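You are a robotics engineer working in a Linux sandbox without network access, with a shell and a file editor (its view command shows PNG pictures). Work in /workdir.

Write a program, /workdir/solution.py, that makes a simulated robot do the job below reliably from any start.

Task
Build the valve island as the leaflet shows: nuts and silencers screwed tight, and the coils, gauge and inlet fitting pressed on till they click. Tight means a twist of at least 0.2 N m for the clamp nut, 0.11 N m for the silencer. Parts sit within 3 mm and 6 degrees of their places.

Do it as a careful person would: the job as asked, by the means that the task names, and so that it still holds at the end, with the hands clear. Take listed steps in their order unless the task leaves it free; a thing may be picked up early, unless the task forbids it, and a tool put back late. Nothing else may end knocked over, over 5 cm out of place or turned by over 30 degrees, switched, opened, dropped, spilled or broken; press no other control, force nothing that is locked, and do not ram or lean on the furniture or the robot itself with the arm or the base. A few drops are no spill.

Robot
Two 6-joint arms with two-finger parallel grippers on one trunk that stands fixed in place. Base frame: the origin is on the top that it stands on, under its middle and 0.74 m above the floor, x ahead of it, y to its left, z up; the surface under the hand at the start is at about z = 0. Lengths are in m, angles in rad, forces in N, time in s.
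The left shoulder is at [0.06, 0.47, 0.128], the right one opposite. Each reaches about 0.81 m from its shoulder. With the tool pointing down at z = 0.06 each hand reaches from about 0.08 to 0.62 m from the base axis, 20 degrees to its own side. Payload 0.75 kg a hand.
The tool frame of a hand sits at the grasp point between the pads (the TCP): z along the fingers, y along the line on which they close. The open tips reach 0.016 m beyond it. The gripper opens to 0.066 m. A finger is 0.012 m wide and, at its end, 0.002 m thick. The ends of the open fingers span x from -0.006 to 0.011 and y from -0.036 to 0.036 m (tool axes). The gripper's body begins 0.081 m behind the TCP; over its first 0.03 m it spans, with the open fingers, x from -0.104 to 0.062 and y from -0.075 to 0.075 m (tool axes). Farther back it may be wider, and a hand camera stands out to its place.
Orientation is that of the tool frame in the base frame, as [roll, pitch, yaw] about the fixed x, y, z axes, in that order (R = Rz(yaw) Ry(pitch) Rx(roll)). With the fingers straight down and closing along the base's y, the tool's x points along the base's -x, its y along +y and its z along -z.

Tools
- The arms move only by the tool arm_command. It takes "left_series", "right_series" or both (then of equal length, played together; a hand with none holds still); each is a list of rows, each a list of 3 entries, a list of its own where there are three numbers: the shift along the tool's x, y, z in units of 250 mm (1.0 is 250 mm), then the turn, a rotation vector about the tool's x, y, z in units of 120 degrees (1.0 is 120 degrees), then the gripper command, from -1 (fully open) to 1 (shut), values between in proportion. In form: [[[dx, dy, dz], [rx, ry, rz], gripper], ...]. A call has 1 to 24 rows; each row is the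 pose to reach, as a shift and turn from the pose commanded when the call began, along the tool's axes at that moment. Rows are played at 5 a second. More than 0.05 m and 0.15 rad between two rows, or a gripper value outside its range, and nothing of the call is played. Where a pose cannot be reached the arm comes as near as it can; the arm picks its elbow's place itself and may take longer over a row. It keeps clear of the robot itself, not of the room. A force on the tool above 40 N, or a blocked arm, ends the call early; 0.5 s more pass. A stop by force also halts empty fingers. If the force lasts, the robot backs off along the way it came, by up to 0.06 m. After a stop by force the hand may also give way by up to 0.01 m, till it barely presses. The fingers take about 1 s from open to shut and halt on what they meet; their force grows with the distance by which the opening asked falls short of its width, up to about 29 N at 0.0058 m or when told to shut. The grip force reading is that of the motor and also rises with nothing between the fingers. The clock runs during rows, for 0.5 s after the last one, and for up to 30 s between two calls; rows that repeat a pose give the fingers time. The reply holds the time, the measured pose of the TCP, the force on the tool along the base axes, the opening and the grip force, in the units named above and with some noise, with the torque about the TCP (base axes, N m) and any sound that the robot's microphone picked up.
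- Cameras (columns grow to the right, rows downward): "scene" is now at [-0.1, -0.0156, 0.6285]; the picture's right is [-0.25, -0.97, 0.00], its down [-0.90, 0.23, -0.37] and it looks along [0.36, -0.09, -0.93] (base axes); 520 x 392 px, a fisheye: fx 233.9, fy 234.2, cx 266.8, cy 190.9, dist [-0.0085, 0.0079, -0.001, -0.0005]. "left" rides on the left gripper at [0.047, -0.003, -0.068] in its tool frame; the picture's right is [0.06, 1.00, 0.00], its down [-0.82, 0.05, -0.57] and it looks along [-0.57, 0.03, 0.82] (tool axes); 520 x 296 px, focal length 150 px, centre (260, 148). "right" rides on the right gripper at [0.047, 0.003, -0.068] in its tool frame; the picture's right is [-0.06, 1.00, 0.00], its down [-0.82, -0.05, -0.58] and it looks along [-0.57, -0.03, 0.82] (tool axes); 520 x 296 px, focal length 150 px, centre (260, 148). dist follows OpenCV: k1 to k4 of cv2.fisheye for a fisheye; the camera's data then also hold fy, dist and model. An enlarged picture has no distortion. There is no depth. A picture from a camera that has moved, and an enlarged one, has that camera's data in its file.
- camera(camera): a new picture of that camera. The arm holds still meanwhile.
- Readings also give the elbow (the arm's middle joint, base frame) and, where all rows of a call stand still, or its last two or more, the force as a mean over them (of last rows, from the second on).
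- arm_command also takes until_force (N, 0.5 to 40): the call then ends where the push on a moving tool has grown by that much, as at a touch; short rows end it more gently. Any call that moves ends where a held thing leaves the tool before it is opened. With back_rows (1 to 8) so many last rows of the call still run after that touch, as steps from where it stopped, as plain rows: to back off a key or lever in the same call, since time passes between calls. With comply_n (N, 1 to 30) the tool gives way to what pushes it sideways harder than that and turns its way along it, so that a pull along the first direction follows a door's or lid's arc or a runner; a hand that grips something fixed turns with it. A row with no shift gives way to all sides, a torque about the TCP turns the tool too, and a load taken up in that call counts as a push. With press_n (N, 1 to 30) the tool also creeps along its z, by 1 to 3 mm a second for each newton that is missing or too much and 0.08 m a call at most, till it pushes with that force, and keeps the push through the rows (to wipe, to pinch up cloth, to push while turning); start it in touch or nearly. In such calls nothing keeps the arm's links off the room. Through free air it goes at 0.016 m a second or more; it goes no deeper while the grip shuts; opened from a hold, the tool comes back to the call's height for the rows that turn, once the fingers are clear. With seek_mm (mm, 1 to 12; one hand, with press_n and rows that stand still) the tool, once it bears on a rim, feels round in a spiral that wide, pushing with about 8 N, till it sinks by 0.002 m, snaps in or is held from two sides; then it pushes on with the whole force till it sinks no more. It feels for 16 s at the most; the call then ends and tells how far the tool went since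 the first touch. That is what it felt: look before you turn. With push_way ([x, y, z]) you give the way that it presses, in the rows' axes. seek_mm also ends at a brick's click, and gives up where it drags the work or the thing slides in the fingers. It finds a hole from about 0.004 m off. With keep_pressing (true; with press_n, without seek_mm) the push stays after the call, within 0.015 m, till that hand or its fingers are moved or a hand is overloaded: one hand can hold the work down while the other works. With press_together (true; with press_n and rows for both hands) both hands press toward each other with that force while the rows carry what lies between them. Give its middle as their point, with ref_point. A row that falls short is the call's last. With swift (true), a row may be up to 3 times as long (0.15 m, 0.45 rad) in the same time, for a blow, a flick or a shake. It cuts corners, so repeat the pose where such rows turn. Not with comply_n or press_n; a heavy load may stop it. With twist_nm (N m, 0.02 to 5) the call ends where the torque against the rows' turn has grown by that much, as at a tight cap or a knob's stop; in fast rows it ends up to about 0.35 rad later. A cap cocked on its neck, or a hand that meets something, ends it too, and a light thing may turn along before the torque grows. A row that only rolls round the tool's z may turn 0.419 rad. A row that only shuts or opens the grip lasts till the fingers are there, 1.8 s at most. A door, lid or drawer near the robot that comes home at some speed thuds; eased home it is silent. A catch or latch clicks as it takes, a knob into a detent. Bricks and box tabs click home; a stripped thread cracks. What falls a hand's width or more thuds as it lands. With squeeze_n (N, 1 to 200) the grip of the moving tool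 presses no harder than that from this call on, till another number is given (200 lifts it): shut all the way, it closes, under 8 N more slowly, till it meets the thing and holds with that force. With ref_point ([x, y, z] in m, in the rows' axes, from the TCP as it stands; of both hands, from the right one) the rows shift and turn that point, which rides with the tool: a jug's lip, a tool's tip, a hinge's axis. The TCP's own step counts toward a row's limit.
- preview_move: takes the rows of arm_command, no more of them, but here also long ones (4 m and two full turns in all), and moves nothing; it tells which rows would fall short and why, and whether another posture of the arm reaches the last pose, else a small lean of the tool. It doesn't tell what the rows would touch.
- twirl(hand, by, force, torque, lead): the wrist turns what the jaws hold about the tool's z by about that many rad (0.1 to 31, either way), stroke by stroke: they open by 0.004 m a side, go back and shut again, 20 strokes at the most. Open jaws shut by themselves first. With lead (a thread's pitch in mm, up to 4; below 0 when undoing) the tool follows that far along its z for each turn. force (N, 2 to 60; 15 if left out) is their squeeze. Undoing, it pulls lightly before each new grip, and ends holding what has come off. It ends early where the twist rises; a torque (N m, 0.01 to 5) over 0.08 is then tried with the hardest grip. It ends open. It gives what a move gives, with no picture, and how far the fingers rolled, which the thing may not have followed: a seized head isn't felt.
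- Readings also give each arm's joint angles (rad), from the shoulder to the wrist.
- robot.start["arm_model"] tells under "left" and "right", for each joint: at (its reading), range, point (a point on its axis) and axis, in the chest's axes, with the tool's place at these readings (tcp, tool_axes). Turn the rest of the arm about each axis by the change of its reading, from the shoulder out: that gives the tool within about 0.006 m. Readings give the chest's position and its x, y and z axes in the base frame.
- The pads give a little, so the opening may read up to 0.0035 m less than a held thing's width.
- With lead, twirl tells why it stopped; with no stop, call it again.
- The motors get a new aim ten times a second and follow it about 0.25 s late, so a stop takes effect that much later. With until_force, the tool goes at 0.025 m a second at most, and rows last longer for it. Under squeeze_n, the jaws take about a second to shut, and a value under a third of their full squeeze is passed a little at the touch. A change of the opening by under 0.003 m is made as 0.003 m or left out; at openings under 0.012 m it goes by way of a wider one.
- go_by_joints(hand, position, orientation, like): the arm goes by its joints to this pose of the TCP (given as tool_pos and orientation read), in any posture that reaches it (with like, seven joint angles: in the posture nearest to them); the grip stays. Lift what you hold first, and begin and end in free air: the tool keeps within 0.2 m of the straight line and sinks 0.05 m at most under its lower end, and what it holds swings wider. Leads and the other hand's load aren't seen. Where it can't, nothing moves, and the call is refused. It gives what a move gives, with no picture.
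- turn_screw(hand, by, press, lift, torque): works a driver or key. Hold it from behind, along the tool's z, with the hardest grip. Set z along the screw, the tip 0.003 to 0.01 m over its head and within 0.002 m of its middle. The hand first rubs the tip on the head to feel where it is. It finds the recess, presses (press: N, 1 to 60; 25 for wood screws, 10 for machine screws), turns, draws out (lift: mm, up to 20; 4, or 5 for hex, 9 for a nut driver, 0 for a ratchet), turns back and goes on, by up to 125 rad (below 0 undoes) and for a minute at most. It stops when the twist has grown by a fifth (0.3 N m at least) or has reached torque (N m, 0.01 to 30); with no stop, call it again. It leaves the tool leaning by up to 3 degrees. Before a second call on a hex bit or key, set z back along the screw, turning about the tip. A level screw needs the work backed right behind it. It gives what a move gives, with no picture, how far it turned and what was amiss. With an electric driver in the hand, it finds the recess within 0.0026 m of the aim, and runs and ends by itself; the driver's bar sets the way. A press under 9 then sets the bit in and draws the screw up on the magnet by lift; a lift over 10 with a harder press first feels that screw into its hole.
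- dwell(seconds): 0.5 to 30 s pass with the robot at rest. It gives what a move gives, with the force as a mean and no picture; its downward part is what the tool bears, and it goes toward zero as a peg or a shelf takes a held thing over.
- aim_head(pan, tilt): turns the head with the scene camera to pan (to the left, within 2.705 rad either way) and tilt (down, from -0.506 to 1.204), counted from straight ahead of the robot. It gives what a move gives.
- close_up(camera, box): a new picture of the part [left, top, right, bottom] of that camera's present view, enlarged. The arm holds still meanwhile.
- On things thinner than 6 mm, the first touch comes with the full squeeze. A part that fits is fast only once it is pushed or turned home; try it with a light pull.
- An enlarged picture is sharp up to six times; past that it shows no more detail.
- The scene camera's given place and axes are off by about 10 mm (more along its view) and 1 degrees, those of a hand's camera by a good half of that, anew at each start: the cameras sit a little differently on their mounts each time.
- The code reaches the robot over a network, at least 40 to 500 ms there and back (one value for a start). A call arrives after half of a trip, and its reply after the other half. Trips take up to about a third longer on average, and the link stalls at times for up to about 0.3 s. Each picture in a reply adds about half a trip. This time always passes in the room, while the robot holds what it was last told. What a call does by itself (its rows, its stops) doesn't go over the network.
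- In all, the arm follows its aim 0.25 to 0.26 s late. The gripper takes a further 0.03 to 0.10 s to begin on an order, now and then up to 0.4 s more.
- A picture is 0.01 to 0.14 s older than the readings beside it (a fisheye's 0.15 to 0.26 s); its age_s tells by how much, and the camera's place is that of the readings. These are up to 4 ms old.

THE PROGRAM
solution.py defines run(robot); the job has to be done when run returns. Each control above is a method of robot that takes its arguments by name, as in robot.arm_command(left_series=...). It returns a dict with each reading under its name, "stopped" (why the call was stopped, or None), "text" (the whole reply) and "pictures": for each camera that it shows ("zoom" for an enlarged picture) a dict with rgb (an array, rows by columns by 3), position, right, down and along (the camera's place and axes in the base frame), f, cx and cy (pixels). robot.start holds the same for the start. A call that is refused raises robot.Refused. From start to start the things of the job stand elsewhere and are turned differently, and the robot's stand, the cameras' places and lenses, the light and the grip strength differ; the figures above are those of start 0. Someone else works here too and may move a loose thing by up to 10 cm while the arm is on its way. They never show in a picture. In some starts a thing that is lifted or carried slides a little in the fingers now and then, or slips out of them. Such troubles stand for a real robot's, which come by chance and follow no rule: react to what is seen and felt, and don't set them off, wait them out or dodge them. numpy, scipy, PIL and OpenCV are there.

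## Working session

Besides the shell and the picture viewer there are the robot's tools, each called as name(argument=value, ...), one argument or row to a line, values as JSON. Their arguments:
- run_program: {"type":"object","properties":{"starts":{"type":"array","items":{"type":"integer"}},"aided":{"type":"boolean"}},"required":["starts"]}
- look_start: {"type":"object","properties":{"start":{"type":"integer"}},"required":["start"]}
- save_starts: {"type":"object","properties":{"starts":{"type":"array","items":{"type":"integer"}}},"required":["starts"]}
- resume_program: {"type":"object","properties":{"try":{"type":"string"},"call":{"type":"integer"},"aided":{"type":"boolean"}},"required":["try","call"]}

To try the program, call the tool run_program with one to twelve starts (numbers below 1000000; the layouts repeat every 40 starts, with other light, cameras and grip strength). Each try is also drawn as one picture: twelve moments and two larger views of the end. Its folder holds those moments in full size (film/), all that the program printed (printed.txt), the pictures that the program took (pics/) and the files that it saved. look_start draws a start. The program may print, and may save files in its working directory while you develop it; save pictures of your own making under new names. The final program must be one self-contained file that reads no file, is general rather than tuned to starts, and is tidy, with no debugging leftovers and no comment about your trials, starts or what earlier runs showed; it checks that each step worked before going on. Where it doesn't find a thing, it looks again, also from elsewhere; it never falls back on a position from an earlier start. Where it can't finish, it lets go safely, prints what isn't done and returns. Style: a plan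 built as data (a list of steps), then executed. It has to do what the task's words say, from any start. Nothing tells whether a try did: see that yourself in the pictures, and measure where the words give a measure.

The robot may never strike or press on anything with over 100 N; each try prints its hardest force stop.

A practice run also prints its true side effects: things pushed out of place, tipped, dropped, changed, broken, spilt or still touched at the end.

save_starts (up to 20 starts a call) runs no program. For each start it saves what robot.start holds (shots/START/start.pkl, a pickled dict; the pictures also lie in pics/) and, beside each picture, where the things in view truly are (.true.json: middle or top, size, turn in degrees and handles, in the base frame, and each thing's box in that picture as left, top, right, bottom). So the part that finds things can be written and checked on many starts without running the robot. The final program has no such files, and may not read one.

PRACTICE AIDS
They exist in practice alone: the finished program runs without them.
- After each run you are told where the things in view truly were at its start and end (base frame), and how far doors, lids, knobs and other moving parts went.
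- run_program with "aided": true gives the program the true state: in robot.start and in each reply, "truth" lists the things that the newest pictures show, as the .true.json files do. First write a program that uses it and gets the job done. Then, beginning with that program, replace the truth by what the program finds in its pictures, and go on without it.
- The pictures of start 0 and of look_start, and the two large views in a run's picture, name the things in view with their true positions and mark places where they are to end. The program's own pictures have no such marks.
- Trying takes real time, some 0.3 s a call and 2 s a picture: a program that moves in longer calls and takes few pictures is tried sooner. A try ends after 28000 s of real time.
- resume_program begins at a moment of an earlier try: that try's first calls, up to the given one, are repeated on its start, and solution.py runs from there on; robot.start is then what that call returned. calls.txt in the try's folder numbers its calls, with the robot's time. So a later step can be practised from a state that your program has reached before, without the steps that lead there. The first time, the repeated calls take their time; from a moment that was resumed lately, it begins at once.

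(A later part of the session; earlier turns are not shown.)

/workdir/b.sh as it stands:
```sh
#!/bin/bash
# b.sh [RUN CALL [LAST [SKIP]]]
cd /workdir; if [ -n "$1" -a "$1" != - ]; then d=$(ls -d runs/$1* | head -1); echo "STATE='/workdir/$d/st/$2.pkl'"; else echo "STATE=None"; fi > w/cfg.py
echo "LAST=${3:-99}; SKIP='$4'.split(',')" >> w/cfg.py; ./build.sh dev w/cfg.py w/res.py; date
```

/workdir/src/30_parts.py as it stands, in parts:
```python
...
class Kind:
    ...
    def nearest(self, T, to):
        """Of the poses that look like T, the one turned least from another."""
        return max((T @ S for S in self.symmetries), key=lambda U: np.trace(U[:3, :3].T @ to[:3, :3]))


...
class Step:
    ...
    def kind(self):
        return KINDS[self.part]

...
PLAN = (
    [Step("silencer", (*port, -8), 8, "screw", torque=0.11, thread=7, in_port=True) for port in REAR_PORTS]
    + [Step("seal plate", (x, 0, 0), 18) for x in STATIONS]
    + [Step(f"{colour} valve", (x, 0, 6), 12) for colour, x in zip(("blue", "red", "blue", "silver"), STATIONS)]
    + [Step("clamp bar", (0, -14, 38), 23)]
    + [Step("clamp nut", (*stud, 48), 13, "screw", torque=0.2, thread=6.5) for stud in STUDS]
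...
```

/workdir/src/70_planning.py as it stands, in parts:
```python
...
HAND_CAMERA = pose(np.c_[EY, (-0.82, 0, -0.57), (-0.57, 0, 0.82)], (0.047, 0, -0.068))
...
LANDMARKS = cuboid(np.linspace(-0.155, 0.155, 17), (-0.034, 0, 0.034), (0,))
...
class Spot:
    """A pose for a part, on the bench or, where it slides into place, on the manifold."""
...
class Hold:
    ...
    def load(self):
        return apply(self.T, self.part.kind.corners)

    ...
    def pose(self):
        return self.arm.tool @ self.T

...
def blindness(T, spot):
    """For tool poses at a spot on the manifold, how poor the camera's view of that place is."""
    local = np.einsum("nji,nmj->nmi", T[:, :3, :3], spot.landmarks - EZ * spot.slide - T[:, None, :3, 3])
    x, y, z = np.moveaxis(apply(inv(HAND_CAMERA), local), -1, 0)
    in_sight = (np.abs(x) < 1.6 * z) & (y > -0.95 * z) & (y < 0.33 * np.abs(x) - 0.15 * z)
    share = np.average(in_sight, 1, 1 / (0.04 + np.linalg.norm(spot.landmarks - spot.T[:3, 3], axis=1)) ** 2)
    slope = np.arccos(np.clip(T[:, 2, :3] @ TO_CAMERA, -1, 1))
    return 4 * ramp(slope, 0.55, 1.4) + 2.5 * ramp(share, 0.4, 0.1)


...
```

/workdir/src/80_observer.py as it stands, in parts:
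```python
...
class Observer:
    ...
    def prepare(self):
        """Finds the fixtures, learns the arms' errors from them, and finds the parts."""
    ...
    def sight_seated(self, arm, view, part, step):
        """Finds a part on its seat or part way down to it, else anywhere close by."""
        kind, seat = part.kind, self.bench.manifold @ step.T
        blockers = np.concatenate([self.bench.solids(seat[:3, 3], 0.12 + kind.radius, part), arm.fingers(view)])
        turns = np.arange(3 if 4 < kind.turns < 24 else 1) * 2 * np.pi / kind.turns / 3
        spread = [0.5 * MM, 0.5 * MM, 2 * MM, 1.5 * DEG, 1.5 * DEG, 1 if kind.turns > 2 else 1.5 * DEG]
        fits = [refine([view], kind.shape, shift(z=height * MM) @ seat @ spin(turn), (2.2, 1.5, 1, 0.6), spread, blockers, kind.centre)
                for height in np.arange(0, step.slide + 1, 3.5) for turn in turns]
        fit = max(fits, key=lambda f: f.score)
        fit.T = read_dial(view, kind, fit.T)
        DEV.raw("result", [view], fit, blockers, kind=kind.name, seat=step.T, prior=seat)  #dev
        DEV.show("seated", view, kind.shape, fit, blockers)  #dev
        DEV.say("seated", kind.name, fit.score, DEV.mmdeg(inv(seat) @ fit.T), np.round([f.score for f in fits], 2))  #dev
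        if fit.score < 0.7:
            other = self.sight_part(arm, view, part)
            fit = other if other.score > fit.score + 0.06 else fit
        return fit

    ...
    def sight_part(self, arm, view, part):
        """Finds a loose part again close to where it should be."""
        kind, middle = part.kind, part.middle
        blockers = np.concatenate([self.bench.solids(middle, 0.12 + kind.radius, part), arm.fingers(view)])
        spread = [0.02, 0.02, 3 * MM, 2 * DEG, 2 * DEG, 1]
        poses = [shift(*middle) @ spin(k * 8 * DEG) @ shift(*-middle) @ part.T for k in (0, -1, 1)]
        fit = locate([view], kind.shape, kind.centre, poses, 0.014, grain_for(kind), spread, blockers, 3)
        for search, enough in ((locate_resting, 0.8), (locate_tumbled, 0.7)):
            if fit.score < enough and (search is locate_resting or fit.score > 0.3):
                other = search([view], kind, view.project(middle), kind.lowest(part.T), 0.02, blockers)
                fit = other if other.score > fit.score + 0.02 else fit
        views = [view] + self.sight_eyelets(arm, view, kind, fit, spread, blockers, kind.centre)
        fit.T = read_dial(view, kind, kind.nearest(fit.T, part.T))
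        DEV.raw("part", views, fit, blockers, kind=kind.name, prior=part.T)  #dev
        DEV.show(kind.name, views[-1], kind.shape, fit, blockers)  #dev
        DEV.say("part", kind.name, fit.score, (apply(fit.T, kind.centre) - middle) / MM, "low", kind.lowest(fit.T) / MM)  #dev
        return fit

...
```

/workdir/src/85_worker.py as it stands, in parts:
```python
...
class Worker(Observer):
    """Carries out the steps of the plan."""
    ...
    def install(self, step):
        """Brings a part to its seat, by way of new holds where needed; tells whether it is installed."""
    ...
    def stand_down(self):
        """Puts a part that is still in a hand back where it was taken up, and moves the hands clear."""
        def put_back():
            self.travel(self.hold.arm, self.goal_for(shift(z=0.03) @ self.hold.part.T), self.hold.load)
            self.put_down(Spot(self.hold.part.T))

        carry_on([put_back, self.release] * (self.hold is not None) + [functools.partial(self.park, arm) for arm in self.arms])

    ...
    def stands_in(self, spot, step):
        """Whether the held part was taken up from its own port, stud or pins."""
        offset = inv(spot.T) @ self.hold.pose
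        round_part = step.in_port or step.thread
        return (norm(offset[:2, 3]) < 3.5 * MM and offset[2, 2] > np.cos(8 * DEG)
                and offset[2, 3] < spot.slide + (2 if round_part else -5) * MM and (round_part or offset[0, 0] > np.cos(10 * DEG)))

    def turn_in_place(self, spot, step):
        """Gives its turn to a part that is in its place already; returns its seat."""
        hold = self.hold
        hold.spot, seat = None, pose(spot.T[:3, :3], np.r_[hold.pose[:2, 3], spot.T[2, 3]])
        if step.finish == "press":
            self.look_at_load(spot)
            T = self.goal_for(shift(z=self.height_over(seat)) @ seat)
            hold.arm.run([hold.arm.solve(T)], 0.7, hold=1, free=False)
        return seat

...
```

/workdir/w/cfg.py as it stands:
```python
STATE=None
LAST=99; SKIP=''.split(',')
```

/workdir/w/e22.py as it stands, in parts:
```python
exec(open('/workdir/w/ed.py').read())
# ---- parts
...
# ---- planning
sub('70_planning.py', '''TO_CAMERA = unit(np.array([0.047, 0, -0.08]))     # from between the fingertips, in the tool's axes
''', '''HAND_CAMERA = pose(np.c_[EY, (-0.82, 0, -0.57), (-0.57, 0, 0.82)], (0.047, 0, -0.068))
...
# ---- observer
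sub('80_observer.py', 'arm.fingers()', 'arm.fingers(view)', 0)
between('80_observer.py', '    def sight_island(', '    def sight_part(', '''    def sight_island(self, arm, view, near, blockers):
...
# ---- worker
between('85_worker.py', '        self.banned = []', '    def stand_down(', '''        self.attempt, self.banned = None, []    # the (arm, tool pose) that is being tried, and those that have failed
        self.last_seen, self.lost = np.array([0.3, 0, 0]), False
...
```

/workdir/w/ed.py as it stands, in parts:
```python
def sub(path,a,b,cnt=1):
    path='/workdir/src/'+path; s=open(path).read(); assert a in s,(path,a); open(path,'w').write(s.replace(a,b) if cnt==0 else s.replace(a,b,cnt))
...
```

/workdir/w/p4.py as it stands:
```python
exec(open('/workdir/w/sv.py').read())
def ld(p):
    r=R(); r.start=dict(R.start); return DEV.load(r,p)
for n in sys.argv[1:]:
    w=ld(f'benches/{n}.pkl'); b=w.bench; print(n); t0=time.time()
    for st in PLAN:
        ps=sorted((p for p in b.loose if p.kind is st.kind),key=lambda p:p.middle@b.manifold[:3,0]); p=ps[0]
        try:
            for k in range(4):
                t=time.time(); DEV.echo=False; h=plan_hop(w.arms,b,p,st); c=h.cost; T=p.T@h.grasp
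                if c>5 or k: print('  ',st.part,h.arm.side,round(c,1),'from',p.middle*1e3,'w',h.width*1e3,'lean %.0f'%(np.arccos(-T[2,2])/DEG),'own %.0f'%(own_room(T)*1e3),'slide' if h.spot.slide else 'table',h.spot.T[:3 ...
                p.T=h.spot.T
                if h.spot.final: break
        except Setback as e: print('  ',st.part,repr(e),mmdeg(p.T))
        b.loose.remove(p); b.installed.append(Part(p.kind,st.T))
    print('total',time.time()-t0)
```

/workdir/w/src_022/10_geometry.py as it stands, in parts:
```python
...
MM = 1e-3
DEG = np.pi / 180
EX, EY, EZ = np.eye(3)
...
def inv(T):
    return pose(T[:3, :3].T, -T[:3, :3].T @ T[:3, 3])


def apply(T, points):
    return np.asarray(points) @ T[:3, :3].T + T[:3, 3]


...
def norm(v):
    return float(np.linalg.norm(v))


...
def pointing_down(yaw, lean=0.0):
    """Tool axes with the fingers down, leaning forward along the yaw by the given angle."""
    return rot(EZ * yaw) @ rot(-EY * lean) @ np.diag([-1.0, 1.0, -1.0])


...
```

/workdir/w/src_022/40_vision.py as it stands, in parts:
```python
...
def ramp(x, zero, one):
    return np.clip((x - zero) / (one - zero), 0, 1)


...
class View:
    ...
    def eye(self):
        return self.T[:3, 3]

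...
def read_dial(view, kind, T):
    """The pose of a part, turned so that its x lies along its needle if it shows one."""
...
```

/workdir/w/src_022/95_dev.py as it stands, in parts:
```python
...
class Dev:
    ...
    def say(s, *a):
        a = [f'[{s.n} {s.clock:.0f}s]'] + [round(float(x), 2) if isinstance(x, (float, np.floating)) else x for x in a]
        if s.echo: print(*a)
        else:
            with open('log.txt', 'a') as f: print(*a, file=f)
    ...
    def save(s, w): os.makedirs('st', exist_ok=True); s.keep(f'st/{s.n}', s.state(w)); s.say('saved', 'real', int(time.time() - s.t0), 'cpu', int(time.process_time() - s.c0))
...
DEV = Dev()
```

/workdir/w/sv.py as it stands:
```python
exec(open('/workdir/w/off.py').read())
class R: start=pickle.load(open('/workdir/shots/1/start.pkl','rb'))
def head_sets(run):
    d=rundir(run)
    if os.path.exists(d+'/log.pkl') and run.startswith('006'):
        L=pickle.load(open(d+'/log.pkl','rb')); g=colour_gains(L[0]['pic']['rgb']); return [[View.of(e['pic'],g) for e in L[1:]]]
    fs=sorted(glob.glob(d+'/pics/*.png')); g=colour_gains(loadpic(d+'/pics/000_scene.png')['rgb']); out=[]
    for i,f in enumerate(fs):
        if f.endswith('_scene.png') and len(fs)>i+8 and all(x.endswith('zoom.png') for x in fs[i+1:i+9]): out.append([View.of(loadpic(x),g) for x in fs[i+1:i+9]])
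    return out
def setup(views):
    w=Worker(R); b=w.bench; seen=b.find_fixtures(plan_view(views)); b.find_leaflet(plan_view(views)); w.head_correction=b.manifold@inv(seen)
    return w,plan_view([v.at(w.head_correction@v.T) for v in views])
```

```bash
cd /workdir; export OMP_NUM_THREADS=1 OPENBLAS_NUM_THREADS=1; cat > w/e23.py <<'EOF'
exec(open('/workdir/w/ed.py').read())
sub('80_observer.py', 'fit.T = read_dial(view, kind, fit.T)\n', 'fit.T = read_dial(view, kind, kind.nearest(fit.T, part.T))\n')
sub('85_worker.py', 'offset = inv(spot.T) @ self.hold.pose', 'offset = inv(spot.T) @ self.hold.part.T')
sub('85_worker.py', '''        hold.spot, seat = None, pose(spot.T[:3, :3], np.r_[hold.pose[:2, 3], spot.T[2, 3]])
''', '''        hold.spot, seat = None, hold.arm.drift @ spot.T
        seat[:2, 3] = hold.pose[:2, 3]
''')
sub('85_worker.py', 'offset[2, 3] < spot.slide + (2 if round_part else -5) * MM', 'offset[2, 3] < spot.slide + (3 if round_part else -4) * MM')
EOF
python3 w/e23.py; ./b.sh; cat > w/t4.py <<'EOF'
exec(open('/workdir/w/sv.py').read())
M=pose(np.eye(3),(0,0,0))
def share(T,spot):
    local = np.einsum("nji,nmj->nmi", T[:, :3, :3], spot.landmarks - EZ * spot.slide - T[:, None, :3, 3])
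    x, y, z = np.moveaxis(apply(inv(HAND_CAMERA), local), -1, 0)
    in_sight = (np.abs(x) < 1.6 * z) & (y > -0.95 * z) & (y < 0.33 * np.abs(x) - 0.15 * z)
    return np.average(in_sight, 1, 1 / (0.04 + np.linalg.norm(spot.landmarks - spot.T[:3, 3], axis=1)) ** 2)
for k,h in ((0,.035),(2,.015),(6,.03),(10,.015),(11,.02),(13,.02),(17,.035),(18,.033)):
    st=PLAN[k]; sp=Spot(st.T,st.slide*MM,True,LANDMARKS)
    for lean in ((0,.8,-.8) if k in (0,18) else (0,)):
        T=np.array([pose(pointing_down(y*DEG,lean),st.T[:3,3]+EZ*h) for y in range(0,360,30)])
        print(st.part,lean,share(T,sp), blindness(T,sp).min())
EOF
python3 w/t4.py; ls benches | head -50 | tr '\n' ' '
```

```text
2587 solution.py
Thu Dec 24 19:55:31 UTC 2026
silencer 0 [0.41 0.44 0.63 0.68 0.6  0.66 0.59 0.64 0.6  0.53 0.4  0.33] 0.0
silencer 0.8 [0.81 0.96 0.97 0.68 0.61 0.62 0.65 0.7  0.78 0.9  1.   0.87] 3.67612997283952
silencer -0.8 [0.03 0.17 0.27 0.44 0.55 0.53 0.51 0.45 0.4  0.16 0.   0.  ] 0.0
seal plate 0 [0.49 0.5  0.59 0.74 0.57 0.48 0.47 0.48 0.57 0.74 0.59 0.5 ] 0.0
blue valve 0 [0.54 0.53 0.72 0.78 0.7  0.51 0.53 0.51 0.7  0.78 0.72 0.53] 0.0
clamp bar 0 [0.52 0.57 0.73 0.83 0.73 0.57 0.52 0.58 0.74 1.   0.74 0.58] 0.0
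clamp nut 0 [0.54 0.58 0.68 0.82 0.78 0.55 0.56 0.59 0.77 0.98 0.8  0.64] 0.0
coil 0 [0.54 0.61 0.82 0.99 0.75 0.64 0.53 0.59 0.76 0.82 0.72 0.59] 0.0
gauge 0 [0.41 0.33 0.4  0.5  0.62 0.64 0.58 0.65 0.58 0.68 0.62 0.43] 0.0
inlet fitting 0 [0.58 0.64 0.59 0.5  0.4  0.33 0.41 0.43 0.62 0.67 0.58 0.65] 0.0
inlet fitting 0.8 [0.65 0.69 0.77 0.9  1.   0.85 0.78 0.95 0.97 0.68 0.6  0.65] 3.67612997283952
inlet fitting -0.8 [0.51 0.46 0.41 0.17 0.   0.   0.03 0.17 0.26 0.52 0.55 0.51] 0.0ls: cannot access 'benches': No such file or directory
```

```bash
cd /workdir; python3 - <<'EOF'
exec(open('/workdir/w/ed.py').read())
sub('70_planning.py','ramp(share, 0.4, 0.1)','ramp(share, 0.5, 0.1)')
EOF
cat > w/res.py <<'EOF'


def work(worker):
    global MOST_TRIES
    MOST_TRIES=8; broken=False
    for k in range(getattr(DEV,'step',0),len(PLAN)):
        step=PLAN[k]
        if step.part in SKIP or broken and k<17: continue
        DEV.say("STEP",k,step.part)
        if not worker.install(step):
            print("not done:", step.part); DEV.say("FAILED",k,step.part); worker.stand_down(); broken=broken or 2<=k<=10
        DEV.step=k+1; DEV.save(worker)
        if k>=LAST: break
    worker.stand_down(); DEV.say("END")
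def run(robot):
  try:
    if STATE: w=DEV.load(robot,STATE)
    else: w=Worker(robot); w.prepare(); DEV.save(w)
    work(w)
  except Exception: DEV.say("CRASH",traceback.format_exc()); print(traceback.format_exc())
EOF
./b.sh; ls w/benches | head -3; cd w; export OMP_NUM_THREADS=1 OPENBLAS_NUM_THREADS=1; timeout 250 python3 p4.py 22 34 2>&1 | tail -24
```

```text
2588 solution.py
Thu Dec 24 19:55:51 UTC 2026
1.pkl
15.pkl
29.pkl
Traceback (most recent call last):
  File "/workdir/w/p4.py", line 5, in <module>
    w=ld(f'benches/{n}.pkl'); b=w.bench; print(n); t0=time.time()
  File "/workdir/w/p4.py", line 3, in ld
    r=R(); r.start=dict(R.start); return DEV.load(r,p)
                                         ~~~~~~~~^^^^^
  File "/workdir/src/95_dev.py", line 42, in load
    d = pickle.load(open(path, 'rb')); s.n = d['n']; s.step = d.get('step', len(d['installed']))
                    ~~~~^^^^^^^^^^^^
FileNotFoundError: [Errno 2] No such file or directory: 'benches/22.pkl'
```

```bash
cd /workdir/w; export OMP_NUM_THREADS=1 OPENBLAS_NUM_THREADS=1; timeout 250 python3 p4.py 15 29 2>&1 | tail -24
```

```text
   silencer left 9.7 from [ 90.   150.     9.53] w 18.000000000000004 lean 45 own 37 slide [173.72  91.18  24.  ] 1.0 1.5s
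   silencer left 0.3 from [173.72  91.18  47.55] w 18.000000000000004 lean 0 own 105 slide [173.72  91.18  24.  ] 1.0 0.1s
   gauge left 11.0 from [358.2  321.59  18.43] w 32.0 lean 1 own 154 table [300.   0.  -0.] 1.0 1.7s
   gauge right 1.8 from [300.     0.    18.35] w 32.0 lean 0 own 206 slide [ 215.79 -184.09   20.  ] 1.0 0.1s
   inlet fitting left 19.3 from [432.3  159.45   6.49] w 14.0 lean 0 own 302 table [350.   -16.55   7.36] 0.0 1.7s
   inlet fitting left 9.9 from [350.     0.     7.36] w 14.0 lean 45 own 245 slide [210.71  91.86  21.  ] 1.0 2.2s
   inlet fitting left 0.4 from [210.71  91.86  37.55] w 14.0 lean 0 own 137 slide [210.71  91.86  21.  ] 1.0 0.1s
total 14.462380170822144
29
   silencer right 10.7 from [ 440.26 -286.63    9.64] w 18.000000000000004 lean 46 own 200 slide [272.23  77.63  24.  ] 1.0 1.6s
   silencer left 0.3 from [272.23  77.63  47.55] w 18.000000000000004 lean 0 own 192 slide [272.23  77.63  24.  ] 1.0 0.1s
   silencer right 9.6 from [ 134.45 -313.21   10.03] w 18.000000000000004 lean 29 own 33 slide [ 269.99 -198.36   24.  ] 1.0 1.4s
   silencer right 0.4 from [ 269.99 -198.36   47.55] w 18.000000000000004 lean 0 own 168 slide [ 269.99 -198.36   24.  ] 1.0 0.1s
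   seal plate left 9.8 from [235.61 182.15  17.15] w 24.0 lean 0 own 147 table [150. -30.  -0.] 1.0 0.5s
   seal plate right 0.7 from [150. -30.   3.] w 24.0 lean 0 own 47 slide [ 252.62 -120.22   32.  ] 1.0 0.1s
   clamp nut right 10.1 from [203.51   0.9    7.52] w 25.1 lean 15 own 86 table [130.  90.  -0.] 1.0 0.7s
   clamp nut left 0.2 from [130.   90.    7.5] w 25.1 lean 0 own 50 slide [239.85  31.89  80.  ] 1.0 0.0s
   gauge right 36.1 from [ 257.85 -266.79   18.37] w 32.0 lean 1 own 109 table [100.   60.   36.7] -1.0 6.1s
   gauge left 26.7 from [100.    60.    18.35] w 32.0 lean 45 own 54 table [ 105.89 -100.82   15.97] 0.0 3.0s
   gauge right 14.0 from [  90.   -110.     15.97] w 32.0 lean 45 own 35 table [150.  90.  -0.] 1.0 1.3s
   gauge left 1.9 from [150.    90.    18.35] w 32.0 lean 0 own 77 slide [235.23  77.93  20.  ] 1.0 0.1s
   inlet fitting right 10.4 from [ 390.6  -266.94    7.26] w 14.0 lean 29 own 149 slide [ 232.99 -198.06   21.  ] 1.0 0.7s
   inlet fitting right 0.3 from [ 232.99 -198.06   37.55] w 14.0 lean 0 own 151 slide [ 232.99 -198.06   21.  ] 1.0 0.0s
total 16.429168224334717
```

run_program(
  starts=[40,42,43,47,55,62,69,74],
)

```text
start 40: the program ran to its end; ended at 2321 s after 1284 calls; force stops 0; side effects: none; picture: runs/022_start40/film.png
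truly, at the start (base frame, m): clamp bar middle [0.174, -0.08, 0.005], turned 59.0 degrees; seal plate middle [0.28, 0.237, 0.017], turned -90.0 degrees; blue valve middle [0.127, 0.08, 0.028], turned 42.0 degrees; seal plate middle [0.28, 0.189, 0.017], turned -90.0 degrees; red valve middle [0.377, 0.105, 0.028], turned -5.0 degrees; seal plate middle [0.28, 0.141, 0.017], turned -90.0 degrees; blue valve middle [0.441, 0.131, 0.028], turned -114.0 degrees; seal plate middle [0.28, 0.093, 0.017], turned -90.0 degrees; silver valve middle [0.632, 0.045, 0.028], turned 22.0 degrees; solenoid coil middle [0.448, 0.06, 0.013], turned 142.0 degrees; solenoid coil middle [0.478, -0.251, 0.013], turned -117.0 degrees; solenoid coil middle [0.41, -0.061, 0.013], turned 171.0 degrees; solenoid coil middle [0.417, -0.261, 0.013], turned -71.0 degrees; clamp nut middle [0.441, -0.138, 0.008], turned 73.0 degrees; clamp nut middle [0.377, -0.402, 0.008], turned 107.0 degrees; silencer middle [0.24, -0.4, 0.009], turned 142.0 degrees
truly, at the end (base frame, m): clamp bar middle [0.286, -0.15, 0.082], turned 90.0 degrees; blue valve middle [0.3, -0.17, 0.066], turned -90.0 degrees; seal plate middle [0.3, -0.129, 0.035], turned 90.0 degrees; red valve middle [0.3, -0.13, 0.066], turned -90.0 degrees; seal plate middle [0.3, -0.17, 0.035], turned 90.0 degrees; blue valve middle [0.3, -0.09, 0.065], turned -90.0 degrees; seal plate middle [0.3, -0.21, 0.035], turned 90.0 degrees; silver valve middle [0.3, -0.21, 0.066], turned -90.0 degrees; solenoid coil middle [0.315, -0.09, 0.083], turned 90.0 degrees; solenoid coil middle [0.315, -0.17, 0.083], turned -90.0 degrees; solenoid coil middle [0.315, -0.13, 0.083], turned -91.0 degrees; solenoid coil middle [0.315, -0.21, 0.083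], turned -90.0 degrees; clamp nut middle [0.286, -0.058, 0.086], turned 43.0 degrees; clamp nut middle [0.196, -0.016, 0.008], turned -179.0 degrees; silencer middle [0.24, -0.4, 0.009], turned 142.0 degrees; silencer middle [0.318, -0.012, 0.048], turned 34.0 degrees
silencer: no hand can bring the silencer to its place
silencer: no hand can bring the silencer to its place
silencer: no hand can bring the silencer to its place
silencer: no hand can bring the silencer to its place
silencer: no hand can bring the silencer to its place
silencer: no hand can bring the silencer to its place
silencer: no hand can bring the silencer to its place
silencer: no hand can bring the silencer to its place
not done: silencer
seal plate: the fingers did not get down beside the seal plate
seal plate: the fingers did not get down beside the seal plate
red valve: the right arm does not get there
silver valve: the left arm does not get there
clamp bar: no hand can bring the clamp bar to its place
clamp bar: no hand can bring the clamp bar to its place
clamp nut: the clamp nut does not go in
clamp nut: the clamp nut does not go in
clamp nut: the clamp nut does not go in
clamp nut: the right arm was stopped: stopped in row 6 (right hand): the held thing left the tool; the commanded pose is now the measured one
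the clamp nut is not where it was
clamp nut: the thread of the clamp nut has not caught
not done: clamp nut
inlet fitting: the inlet fitting does not go in
inlet fitting: the manifold is not seen well enough

start 42: the program ran to its end; ended at 2297 s after 1114 calls; force stops 0; side effects: none; picture: runs/022_start42/film.png
truly, at the start (base frame, m): clamp bar middle [0.217, -0.134, 0.005], turned 101.0 degrees; seal plate middle [0.28, 0.337, 0.017], turned -90.0 degrees; blue valve middle [0.461, 0.28, 0.028], turned 146.0 degrees; seal plate middle [0.28, 0.289, 0.017], turned -90.0 degrees; red valve middle [0.491, -0.089, 0.028], turned 172.0 degrees; seal plate middle [0.28, 0.241, 0.017], turned -90.0 degrees; blue valve middle [0.423, -0.111, 0.028], turned -30.0 degrees; seal plate middle [0.28, 0.193, 0.017], turned -90.0 degrees; silver valve middle [0.396, 0.355, 0.028], turned -67.0 degrees; solenoid coil middle [0.36, -0.08, 0.013], turned 104.0 degrees; solenoid coil middle [0.463, -0.212, 0.013], turned 128.0 degrees; solenoid coil middle [0.357, -0.261, 0.013], turned 82.0 degrees; solenoid coil middle [0.474, -0.4, 0.013], turned 112.0 degrees; clamp nut middle [0.362, 0.177, 0.008], turned -88.0 degrees; clamp nut middle [0.123, 0.037, 0.008], turned -98.0 degrees; silencer middle [0.41, -0.028, 0.009], turned -169.0 degrees
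truly, at the end (base frame, m): clamp bar middle [0.286, -0.05, 0.079], turned 90.0 degrees; seal plate middle [0.3, 0.01, 0.035], turned -90.0 degrees; blue valve middle [0.3, 0.01, 0.065], turned -90.0 degrees; red valve middle [0.3, -0.03, 0.066], turned -90.0 degrees; blue valve middle [0.3, -0.07, 0.066], turned -90.0 degrees; seal plate middle [0.3, -0.11, 0.035], turned -90.0 degrees; silver valve middle [0.3, -0.11, 0.066], turned -90.0 degrees; solenoid coil middle [0.315, 0.01, 0.083], turned -1.0 degrees; solenoid coil middle [0.315, -0.03, 0.083], turned -180.0 degrees; solenoid coil middle [0.315, -0.07, 0.083], turned 180.0 degrees; solenoid coil middle [0.315, -0.11, 0.083], turned 180.0 degrees; clamp nut middle [0.286, 0.042, 0.086], turned -15.0 degrees; clamp nut middle [0.176, 0.003, 0.008], turned -30.0 degrees; silencer middle [0.318, 0.088, 0.048], turned -64.0 degrees; silencer middle [0.318, -0.188, 0.048], turned 73.0 degrees; inlet fitting middle [0.281, -0.188, 0.037], turned -91.0 degrees
silver valve: the left arm does not get there
clamp nut: the thread of the clamp nut has not caught
clamp nut: the thread of the clamp nut has not caught
clamp nut: the thread of the clamp nut has not caught
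clamp nut: the thread of the clamp nut has not caught
clamp nut: the thread of the clamp nut has not caught
clamp nut: the thread of the clamp nut has not caught
clamp nut: the thread of the clamp nut has not caught
not done: clamp nut
gauge: the left arm does not get there
inlet fitting: the manifold is not seen well enough

start 43: the program ran to its end; ended at 2425 s after 1309 calls; force stops 0; side effects: none; picture: runs/022_start43/film.png
truly, at the start (base frame, m): clamp bar middle [0.428, 0.061, 0.005], turned 177.0 degrees; seal plate middle [0.28, 0.237, 0.017], turned -90.0 degrees; blue valve middle [0.141, 0.255, 0.028], turned 163.0 degrees; seal plate middle [0.28, 0.189, 0.017], turned -90.0 degrees; red valve middle [0.522, 0.128, 0.028], turned -87.0 degrees; seal plate middle [0.28, 0.141, 0.017], turned -90.0 degrees; blue valve middle [0.394, -0.088, 0.028], turned 9.0 degrees; seal plate middle [0.28, 0.093, 0.017], turned -90.0 degrees; silver valve middle [0.427, 0.261, 0.028], turned -149.0 degrees; solenoid coil middle [0.363, -0.164, 0.013], turned -165.0 degrees; solenoid coil middle [0.443, -0.384, 0.013], turned -112.0 degrees; solenoid coil middle [0.392, -0.527, 0.013], turned -14.0 degrees; solenoid coil middle [0.353, -0.612, 0.013], turned 30.0 degrees; clamp nut middle [0.333, -0.344, 0.008], turned 42.0 degrees; clamp nut middle [0.246, -0.171, 0.008], turned 127.0 degrees; silencer middle [0.23, -0.441, 0.009], turned -98.0 degrees
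truly, at the end (base frame, m): clamp bar middle [0.286, -0.15, 0.08], turned 90.0 degrees; seal plate middle [0.3, -0.09, 0.035], turned 90.0 degrees; blue valve middle [0.3, -0.09, 0.065], turned -90.0 degrees; seal plate middle [0.3, -0.13, 0.035], turned 90.0 degrees; red valve middle [0.3, -0.13, 0.066], turned -90.0 degrees; seal plate middle [0.3, -0.17, 0.035], turned 90.0 degrees; blue valve middle [0.3, -0.17, 0.066], turned -90.0 degrees; seal plate middle [0.3, -0.209, 0.035], turned 90.0 degrees; silver valve middle [0.3, -0.21, 0.066], turned -90.0 degrees; solenoid coil middle [0.315, -0.09, 0.083], turned 89.0 degrees; solenoid coil middle [0.315, -0.13, 0.083], turned -179.0 degrees; solenoid coil middle [0.315, -0.17, 0.083], turned 90.0 degrees; solenoid coil middle [0.315, -0.21, 0.083], turned 91.0 degrees; clamp nut middle [0.164, 0.002, 0.008], turned 60.0 degrees; clamp nut middle [0.286, -0.058, 0.086], turned -109.0 degrees; silencer middle [0.318, -0.012, 0.048], turned 109.0 degrees
blue valve: the right arm does not get there
clamp nut: the thread of the clamp nut has not caught
clamp nut: the thread of the clamp nut has not caught
clamp nut: the thread of the clamp nut has not caught
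clamp nut: the thread of the clamp nut has not caught
clamp nut: the thread of the clamp nut has not caught
clamp nut: the thread of the clamp nut has not caught
clamp nut: the thread of the clamp nut has not caught
not done: clamp nut
inlet fitting: no hand can bring the inlet fitting to its place
inlet fitting: no hand can bring the inlet fitting to its place
inlet fitting: no hand can bring the inlet fitting to its place
inlet fitting: the fingers did not close on the inlet fitting
inlet fitting: the inlet fitting is not where it was
inlet fitting: no hand can bring the inlet fitting to its place
not done: inlet fitting

start 47: the program ran to its end; ended at 2451 s after 1147 calls; force stops 2, the hardest at 53 N; side effects: none; picture: runs/022_start47/film.png
truly, at the start (base frame, m): clamp bar middle [0.186, 0.128, 0.005], turned -103.0 degrees; seal plate middle [0.28, 0.437, 0.017], turned -90.0 degrees; blue valve middle [0.593, 0.389, 0.028], turned -152.0 degrees; seal plate middle [0.28, 0.389, 0.017], turned -90.0 degrees; red valve middle [0.434, 0.08, 0.028], turned 10.0 degrees; seal plate middle [0.28, 0.341, 0.017], turned -90.0 degrees; blue valve middle [0.092, 0.296, 0.028], turned 36.0 degrees; seal plate middle [0.28, 0.293, 0.017], turned -90.0 degrees; silver valve middle [0.365, 0.318, 0.028], turned -50.0 degrees; solenoid coil middle [0.532, 0.073, 0.013], turned 73.0 degrees; solenoid coil middle [0.45, -0.012, 0.013], turned 171.0 degrees; solenoid coil middle [0.354, -0.165, 0.013], turned -118.0 degrees; solenoid coil middle [0.414, -0.136, 0.013], turned 119.0 degrees; clamp nut middle [0.222, -0.102, 0.008], turned 27.0 degrees; clamp nut middle [0.388, 0.181, 0.008], turned -125.0 degrees; silencer middle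 [0.462, -0.246, 0.009], turned -136.0 degrees
truly, at the end (base frame, m): clamp bar middle [0.286, 0.05, 0.082], turned 90.0 degrees; seal plate middle [0.3, 0.11, 0.035], turned -90.0 degrees; blue valve middle [0.3, 0.11, 0.065], turned -90.0 degrees; seal plate middle [0.3, 0.07, 0.035], turned -90.0 degrees; red valve middle [0.3, 0.07, 0.066], turned -90.0 degrees; seal plate middle [0.3, 0.03, 0.035], turned -90.0 degrees; blue valve middle [0.3, 0.03, 0.066], turned -90.0 degrees; seal plate middle [0.3, -0.01, 0.035], turned -90.0 degrees; silver valve middle [0.3, -0.01, 0.066], turned -90.0 degrees; solenoid coil middle [0.315, 0.11, 0.083], turned -180.0 degrees; solenoid coil middle [0.315, 0.07, 0.083], turned 180.0 degrees; solenoid coil middle [0.315, -0.01, 0.083], turned -90.0 degrees; solenoid coil middle [0.315, 0.03, 0.083], turned -179.0 degrees; clamp nut middle [0.286, 0.142, 0.086], turned 172.0 degrees; silencer middle [0.318, 0.188, 0.048], turned 125.0 degrees; silencer middle [0.318, -0.088, 0.048], turned -150.0 degrees
clamp bar: the clamp bar does not go down to its seat
clamp nut: the clamp nut does not go in
clamp nut: the thread of the clamp nut has not caught
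clamp nut: the thread of the clamp nut has not caught
clamp nut: the right arm cannot reach there
clamp nut: no hand can bring the clamp nut to its place
clamp nut: no hand can bring the clamp nut to its place
clamp nut: no hand can bring the clamp nut to its place
clamp nut: no hand can bring the clamp nut to its place
not done: clamp nut
the right arm does not get there
coil: the left arm does not get there
gauge: no hand can bring the gauge to its place
gauge: no hand can bring the gauge to its place
gauge: no hand can bring the gauge to its place
gauge: no hand can bring the gauge to its place
gauge: no hand can bring the gauge to its place
gauge: the right arm does not get there
not done: gauge
inlet fitting: the manifold is not seen well enough
inlet fitting: the right arm was stopped: stopped in row 2 (right hand): the force on the tool passed its limit at 40 N (the readings are from after the stop); the commanded pose is now the measured one
inlet fitting: the right arm was stopped: stopped in row 11 (right hand): the force on the tool passed its limit at 53 N (the readings are from after the stop); the commanded pose is now the measured one
inlet fitting: no hand can bring the inlet fitting to its place
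inlet fitting: no hand can bring the inlet fitting to its place
not done: inlet fitting

start 55: the program ran to its end; ended at 2286 s after 1339 calls; force stops 4, the hardest at 55 N; side effects: none; picture: runs/022_start55/film.png
truly, at the start (base frame, m): clamp bar middle [0.257, 0.112, 0.005], turned -92.0 degrees; seal plate middle [0.221, -0.437, 0.017], turned 92.0 degrees; blue valve middle [0.363, -0.131, 0.028], turned 32.0 degrees; seal plate middle [0.22, -0.389, 0.017], turned 90.0 degrees; red valve middle [0.311, -0.438, 0.028], turned 107.0 degrees; seal plate middle [0.22, -0.341, 0.017], turned 90.0 degrees; blue valve middle [0.261, -0.152, 0.028], turned 176.0 degrees; seal plate middle [0.22, -0.293, 0.017], turned 90.0 degrees; silver valve middle [0.328, -0.276, 0.028], turned 81.0 degrees; solenoid coil middle [0.055, 0.084, 0.013], turned 79.0 degrees; solenoid coil middle [0.343, -0.027, 0.013], turned 24.0 degrees; solenoid coil middle [0.361, 0.102, 0.013], turned 148.0 degrees; solenoid coil middle [0.251, 0.401, 0.013], turned -100.0 degrees; clamp nut middle [0.06, -0.102, 0.008], turned 102.0 degrees; clamp nut middle [0.031, -0.176, 0.008], turned -132.0 degrees; silencer middle [0.143, 0.09, 0.009], turned 39.0 degrees
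truly, at the end (base frame, m): clamp bar middle [0.214, -0.051, 0.076], turned -90.0 degrees; blue valve middle [0.2, -0.03, 0.066], turned 90.0 degrees; red valve middle [0.2, -0.07, 0.066], turned 90.0 degrees; blue valve middle [0.2, -0.11, 0.065], turned 90.0 degrees; seal plate middle [0.2, 0.01, 0.035], turned -90.0 degrees; silver valve middle [0.2, 0.01, 0.066], turned 90.0 degrees; solenoid coil middle [0.185, -0.07, 0.083], turned 0.0 degrees; solenoid coil middle [0.185, -0.111, 0.083], turned 91.0 degrees; solenoid coil middle [0.185, -0.03, 0.083], turned 90.0 degrees; solenoid coil middle [0.185, 0.01, 0.083], turned -179.0 degrees; clamp nut middle [0.214, 0.042, 0.09], turned 84.0 degrees; clamp nut middle [0.214, -0.142, 0.087], turned 26.0 degrees; silencer middle [0.182, 0.088, 0.048], turned -65.0 degrees; silencer middle [0.182, -0.188, 0.048], turned -76.0 degrees; inlet fitting middle [0.219, 0.088, 0.037], turned -133.0 degrees; pressure gauge middle [0.219, -0.188, 0.038], turned 90.0 degrees
silencer: the left arm does not get there
silver valve: the right arm was stopped: stopped in row 6 (right hand): the held thing left the tool; the commanded pose is now the measured one
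the silver valve is not where it was
clamp nut: the clamp nut has slipped out of the fingers
clamp nut: the thread of the clamp nut has not caught
clamp nut: the thread of the clamp nut has not caught
clamp nut: the clamp nut has slipped out of the fingers
coil: the right arm does not get there
inlet fitting: the inlet fitting has slipped out of the fingers
inlet fitting: the inlet fitting does not sit at its place
inlet fitting: the inlet fitting does not sit at its place
inlet fitting: the inlet fitting does not sit at its place
inlet fitting: the inlet fitting does not sit at its place
inlet fitting: the inlet fitting does not sit at its place
not done: inlet fitting

start 62: the program ran to its end; ended at 2324 s after 1275 calls; force stops 0; side effects: none; picture: runs/022_start62/film.png
truly, at the start (base frame, m): clamp bar middle [0.421, -0.042, 0.005], turned -94.0 degrees; seal plate middle [0.28, 0.387, 0.017], turned -90.0 degrees; blue valve middle [0.487, 0.358, 0.028], turned 87.0 degrees; seal plate middle [0.28, 0.339, 0.017], turned -90.0 degrees; red valve middle [0.528, 0.437, 0.028], turned 26.0 degrees; seal plate middle [0.28, 0.291, 0.017], turned -90.0 degrees; blue valve middle [0.165, -0.033, 0.028], turned 71.0 degrees; seal plate middle [0.28, 0.243, 0.017], turned -90.0 degrees; silver valve middle [0.392, 0.276, 0.028], turned -62.0 degrees; solenoid coil middle [0.246, -0.086, 0.013], turned 32.0 degrees; solenoid coil middle [0.171, -0.195, 0.013], turned 152.0 degrees; solenoid coil middle [0.392, -0.18, 0.013], turned -157.0 degrees; solenoid coil middle [0.164, -0.137, 0.013], turned 177.0 degrees; clamp nut middle [0.494, 0.245, 0.008], turned -169.0 degrees; clamp nut middle [0.413, 0.204, 0.008], turned -14.0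 degrees; silencer middle [0.443, -0.031, 0.016], turned 79.0 degrees
truly, at the end (base frame, m): clamp bar middle [0.285, 0.0, 0.082], turned -90.0 degrees; seal plate middle [0.3, 0.06, 0.035], turned -90.0 degrees; blue valve middle [0.3, 0.06, 0.065], turned -90.0 degrees; red valve middle [0.3, 0.02, 0.066], turned -90.0 degrees; blue valve middle [0.3, -0.02, 0.066], turned -89.0 degrees; seal plate middle [0.3, -0.06, 0.035], turned -89.0 degrees; silver valve middle [0.3, -0.06, 0.066], turned -90.0 degrees; solenoid coil middle [0.315, 0.06, 0.083], turned 90.0 degrees; solenoid coil middle [0.315, -0.06, 0.083], turned -180.0 degrees; solenoid coil middle [0.315, -0.02, 0.083], turned -90.0 degrees; solenoid coil middle [0.315, 0.02, 0.083], turned 91.0 degrees; clamp nut middle [0.286, 0.092, 0.086], turned -48.0 degrees; clamp nut middle [0.141, -0.04, 0.008], turned -60.0 degrees; silencer middle [0.318, 0.138, 0.048], turned -100.0 degrees; silencer middle [0.318, -0.138, 0.048], turned 173.0 degrees; inlet fitting middle [0.281, -0.138, 0.037], turned 29.0 degrees
silencer: the fingers did not get down beside the silencer
seal plate: the seal plate is not where it was
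clamp bar: the right arm does not get there
clamp nut: the thread of the clamp nut has not caught
clamp nut: the thread of the clamp nut has not caught
clamp nut: the clamp nut does not go in
clamp nut: the thread of the clamp nut has not caught
clamp nut: the clamp nut does not go in
clamp nut: the thread of the clamp nut has not caught
not done: clamp nut

start 69: the program ran to its end; ended at 2538 s after 1357 calls; force stops 4, the hardest at 53 N; side effects: none; picture: runs/022_start69/film.png
truly, at the start (base frame, m): clamp bar middle [0.372, 0.004, 0.005], turned -113.0 degrees; seal plate middle [0.23, 0.337, 0.017], turned -90.0 degrees; blue valve middle [0.317, 0.158, 0.028], turned 19.0 degrees; seal plate middle [0.23, 0.289, 0.017], turned -90.0 degrees; red valve middle [0.32, 0.311, 0.028], turned 57.0 degrees; seal plate middle [0.23, 0.241, 0.017], turned -90.0 degrees; blue valve middle [0.101, 0.057, 0.028], turned -149.0 degrees; seal plate middle [0.23, 0.193, 0.017], turned -90.0 degrees; silver valve middle [0.315, 0.407, 0.028], turned -123.0 degrees; solenoid coil middle [0.147, -0.089, 0.013], turned 158.0 degrees; solenoid coil middle [0.374, -0.415, 0.013], turned 178.0 degrees; solenoid coil middle [0.289, -0.311, 0.013], turned 5.0 degrees; solenoid coil middle [0.202, -0.553, 0.013], turned -32.0 degrees; clamp nut middle [0.384, -0.165, 0.008], turned -10.0 degrees; clamp nut middle [0.199, 0.012, 0.008], turned -155.0 degrees; silencer middle [0.442, -0.279, 0.009], turned -2.0 degrees
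truly, at the end (base frame, m): clamp bar middle [0.236, -0.05, 0.081], turned -90.0 degrees; seal plate middle [0.25, 0.01, 0.035], turned -90.0 degrees; blue valve middle [0.25, 0.01, 0.065], turned -90.0 degrees; red valve middle [0.25, -0.03, 0.066], turned -90.0 degrees; blue valve middle [0.25, -0.07, 0.066], turned -90.0 degrees; seal plate middle [0.25, -0.11, 0.035], turned 90.0 degrees; silver valve middle [0.25, -0.11, 0.066], turned -90.0 degrees; solenoid coil middle [0.265, 0.011, 0.083], turned 179.0 degrees; solenoid coil middle [0.265, -0.07, 0.083], turned -89.0 degrees; solenoid coil middle [0.265, -0.03, 0.083], turned 89.0 degrees; solenoid coil middle [0.265, -0.11, 0.083], turned 90.0 degrees; clamp nut middle [0.159, -0.011, 0.008], turned 89.0 degrees; clamp nut middle [0.236, 0.042, 0.086], turned -63.0 degrees; silencer middle [0.268, 0.088, 0.048], turned -176.0 degrees; silencer middle [0.268, -0.188, 0.048], turned -92.0 degrees; inlet fitting middle [0.231, -0.188, 0.037], turned 30.0 degrees
silencer: the right arm does not get there
clamp nut: the clamp nut has slipped out of the fingers
clamp nut: the clamp nut does not go in
clamp nut: the clamp nut does not go in
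clamp nut: the clamp nut does not sit at its place
clamp nut: the thread of the clamp nut has not caught
clamp nut: the clamp nut does not go in
clamp nut: the clamp nut does not go in
clamp nut: the thread of the clamp nut has not caught
not done: clamp nut
inlet fitting: the inlet fitting does not sit at its place
inlet fitting: the inlet fitting does not sit at its place
inlet fitting: the inlet fitting has slipped out of the fingers
inlet fitting: the inlet fitting has slipped out of the fingers
inlet fitting: the inlet fitting has slipped out of the fingers

start 74: the program ran to its end; ended at 1586 s after 923 calls; force stops 0; side effects: none; picture: runs/022_start74/film.png
truly, at the start (base frame, m): clamp bar middle [0.329, 0.014, 0.005], turned -72.0 degrees; seal plate middle [0.23, 0.487, 0.017], turned -90.0 degrees; blue valve middle [0.336, 0.456, 0.028], turned 155.0 degrees; seal plate middle [0.23, 0.439, 0.017], turned -90.0 degrees; red valve middle [0.184, 0.271, 0.028], turned 159.0 degrees; seal plate middle [0.23, 0.391, 0.017], turned -90.0 degrees; blue valve middle [0.258, 0.573, 0.028], turned 84.0 degrees; seal plate middle [0.23, 0.343, 0.017], turned -90.0 degrees; silver valve middle [0.154, 0.343, 0.028], turned 114.0 degrees; solenoid coil middle [0.346, 0.279, 0.013], turned -78.0 degrees; solenoid coil middle [0.142, 0.085, 0.013], turned 39.0 degrees; solenoid coil middle [0.463, -0.072, 0.013], turned -11.0 degrees; solenoid coil middle [0.073, -0.055, 0.013], turned -105.0 degrees; clamp nut middle [0.387, 0.16, 0.008], turned -83.0 degrees; clamp nut middle [0.193, 0.087, 0.008], turned 150.0 degrees; silencer middle [0.396, -0.326, 0.009], turned -171.0 degrees
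truly, at the end (base frame, m): clamp bar middle [0.236, 0.1, 0.082], turned -90.0 degrees; seal plate middle [0.25, 0.16, 0.035], turned -90.0 degrees; blue valve middle [0.25, 0.08, 0.066], turned -90.0 degrees; red valve middle [0.25, 0.12, 0.066], turned -90.0 degrees; seal plate middle [0.25, 0.08, 0.035], turned -90.0 degrees; blue valve middle [0.25, 0.16, 0.066], turned -90.0 degrees; seal plate middle [0.25, 0.04, 0.035], turned -90.0 degrees; silver valve middle [0.25, 0.04, 0.066], turned -90.0 degrees; solenoid coil middle [0.265, 0.161, 0.083], turned -180.0 degrees; solenoid coil middle [0.265, 0.12, 0.083], turned 1.0 degrees; solenoid coil middle [0.265, 0.04, 0.083], turned 0.0 degrees; solenoid coil middle [0.265, 0.08, 0.083], turned -180.0 degrees; clamp nut middle [0.236, 0.192, 0.086], turned -157.0 degrees; clamp nut middle [0.16, -0.042, 0.008], turned 30.0 degrees; silencer middle [0.268, -0.038, 0.048], turned -161.0 degrees; silencer middle [0.268, 0.238, 0.048], turned 173.0 degrees
clamp nut: the thread of the clamp nut has not caught
clamp nut: the thread of the clamp nut has not caught
clamp nut: the thread of the clamp nut has not caught
clamp nut: the thread of the clamp nut has not caught
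clamp nut: the thread of the clamp nut has not caught
clamp nut: the thread of the clamp nut has not caught
not done: clamp nut
coil: the right arm does not get there
gauge: no hand can bring the gauge to its place
gauge: no hand can bring the gauge to its place
gauge: no hand can bring the gauge to its place
gauge: no hand can bring the gauge to its place
gauge: no hand can bring the gauge to its place
gauge: no hand can bring the gauge to its place
gauge: no hand can bring the gauge to its place
gauge: no hand can bring the gauge to its place
not done: gauge
```

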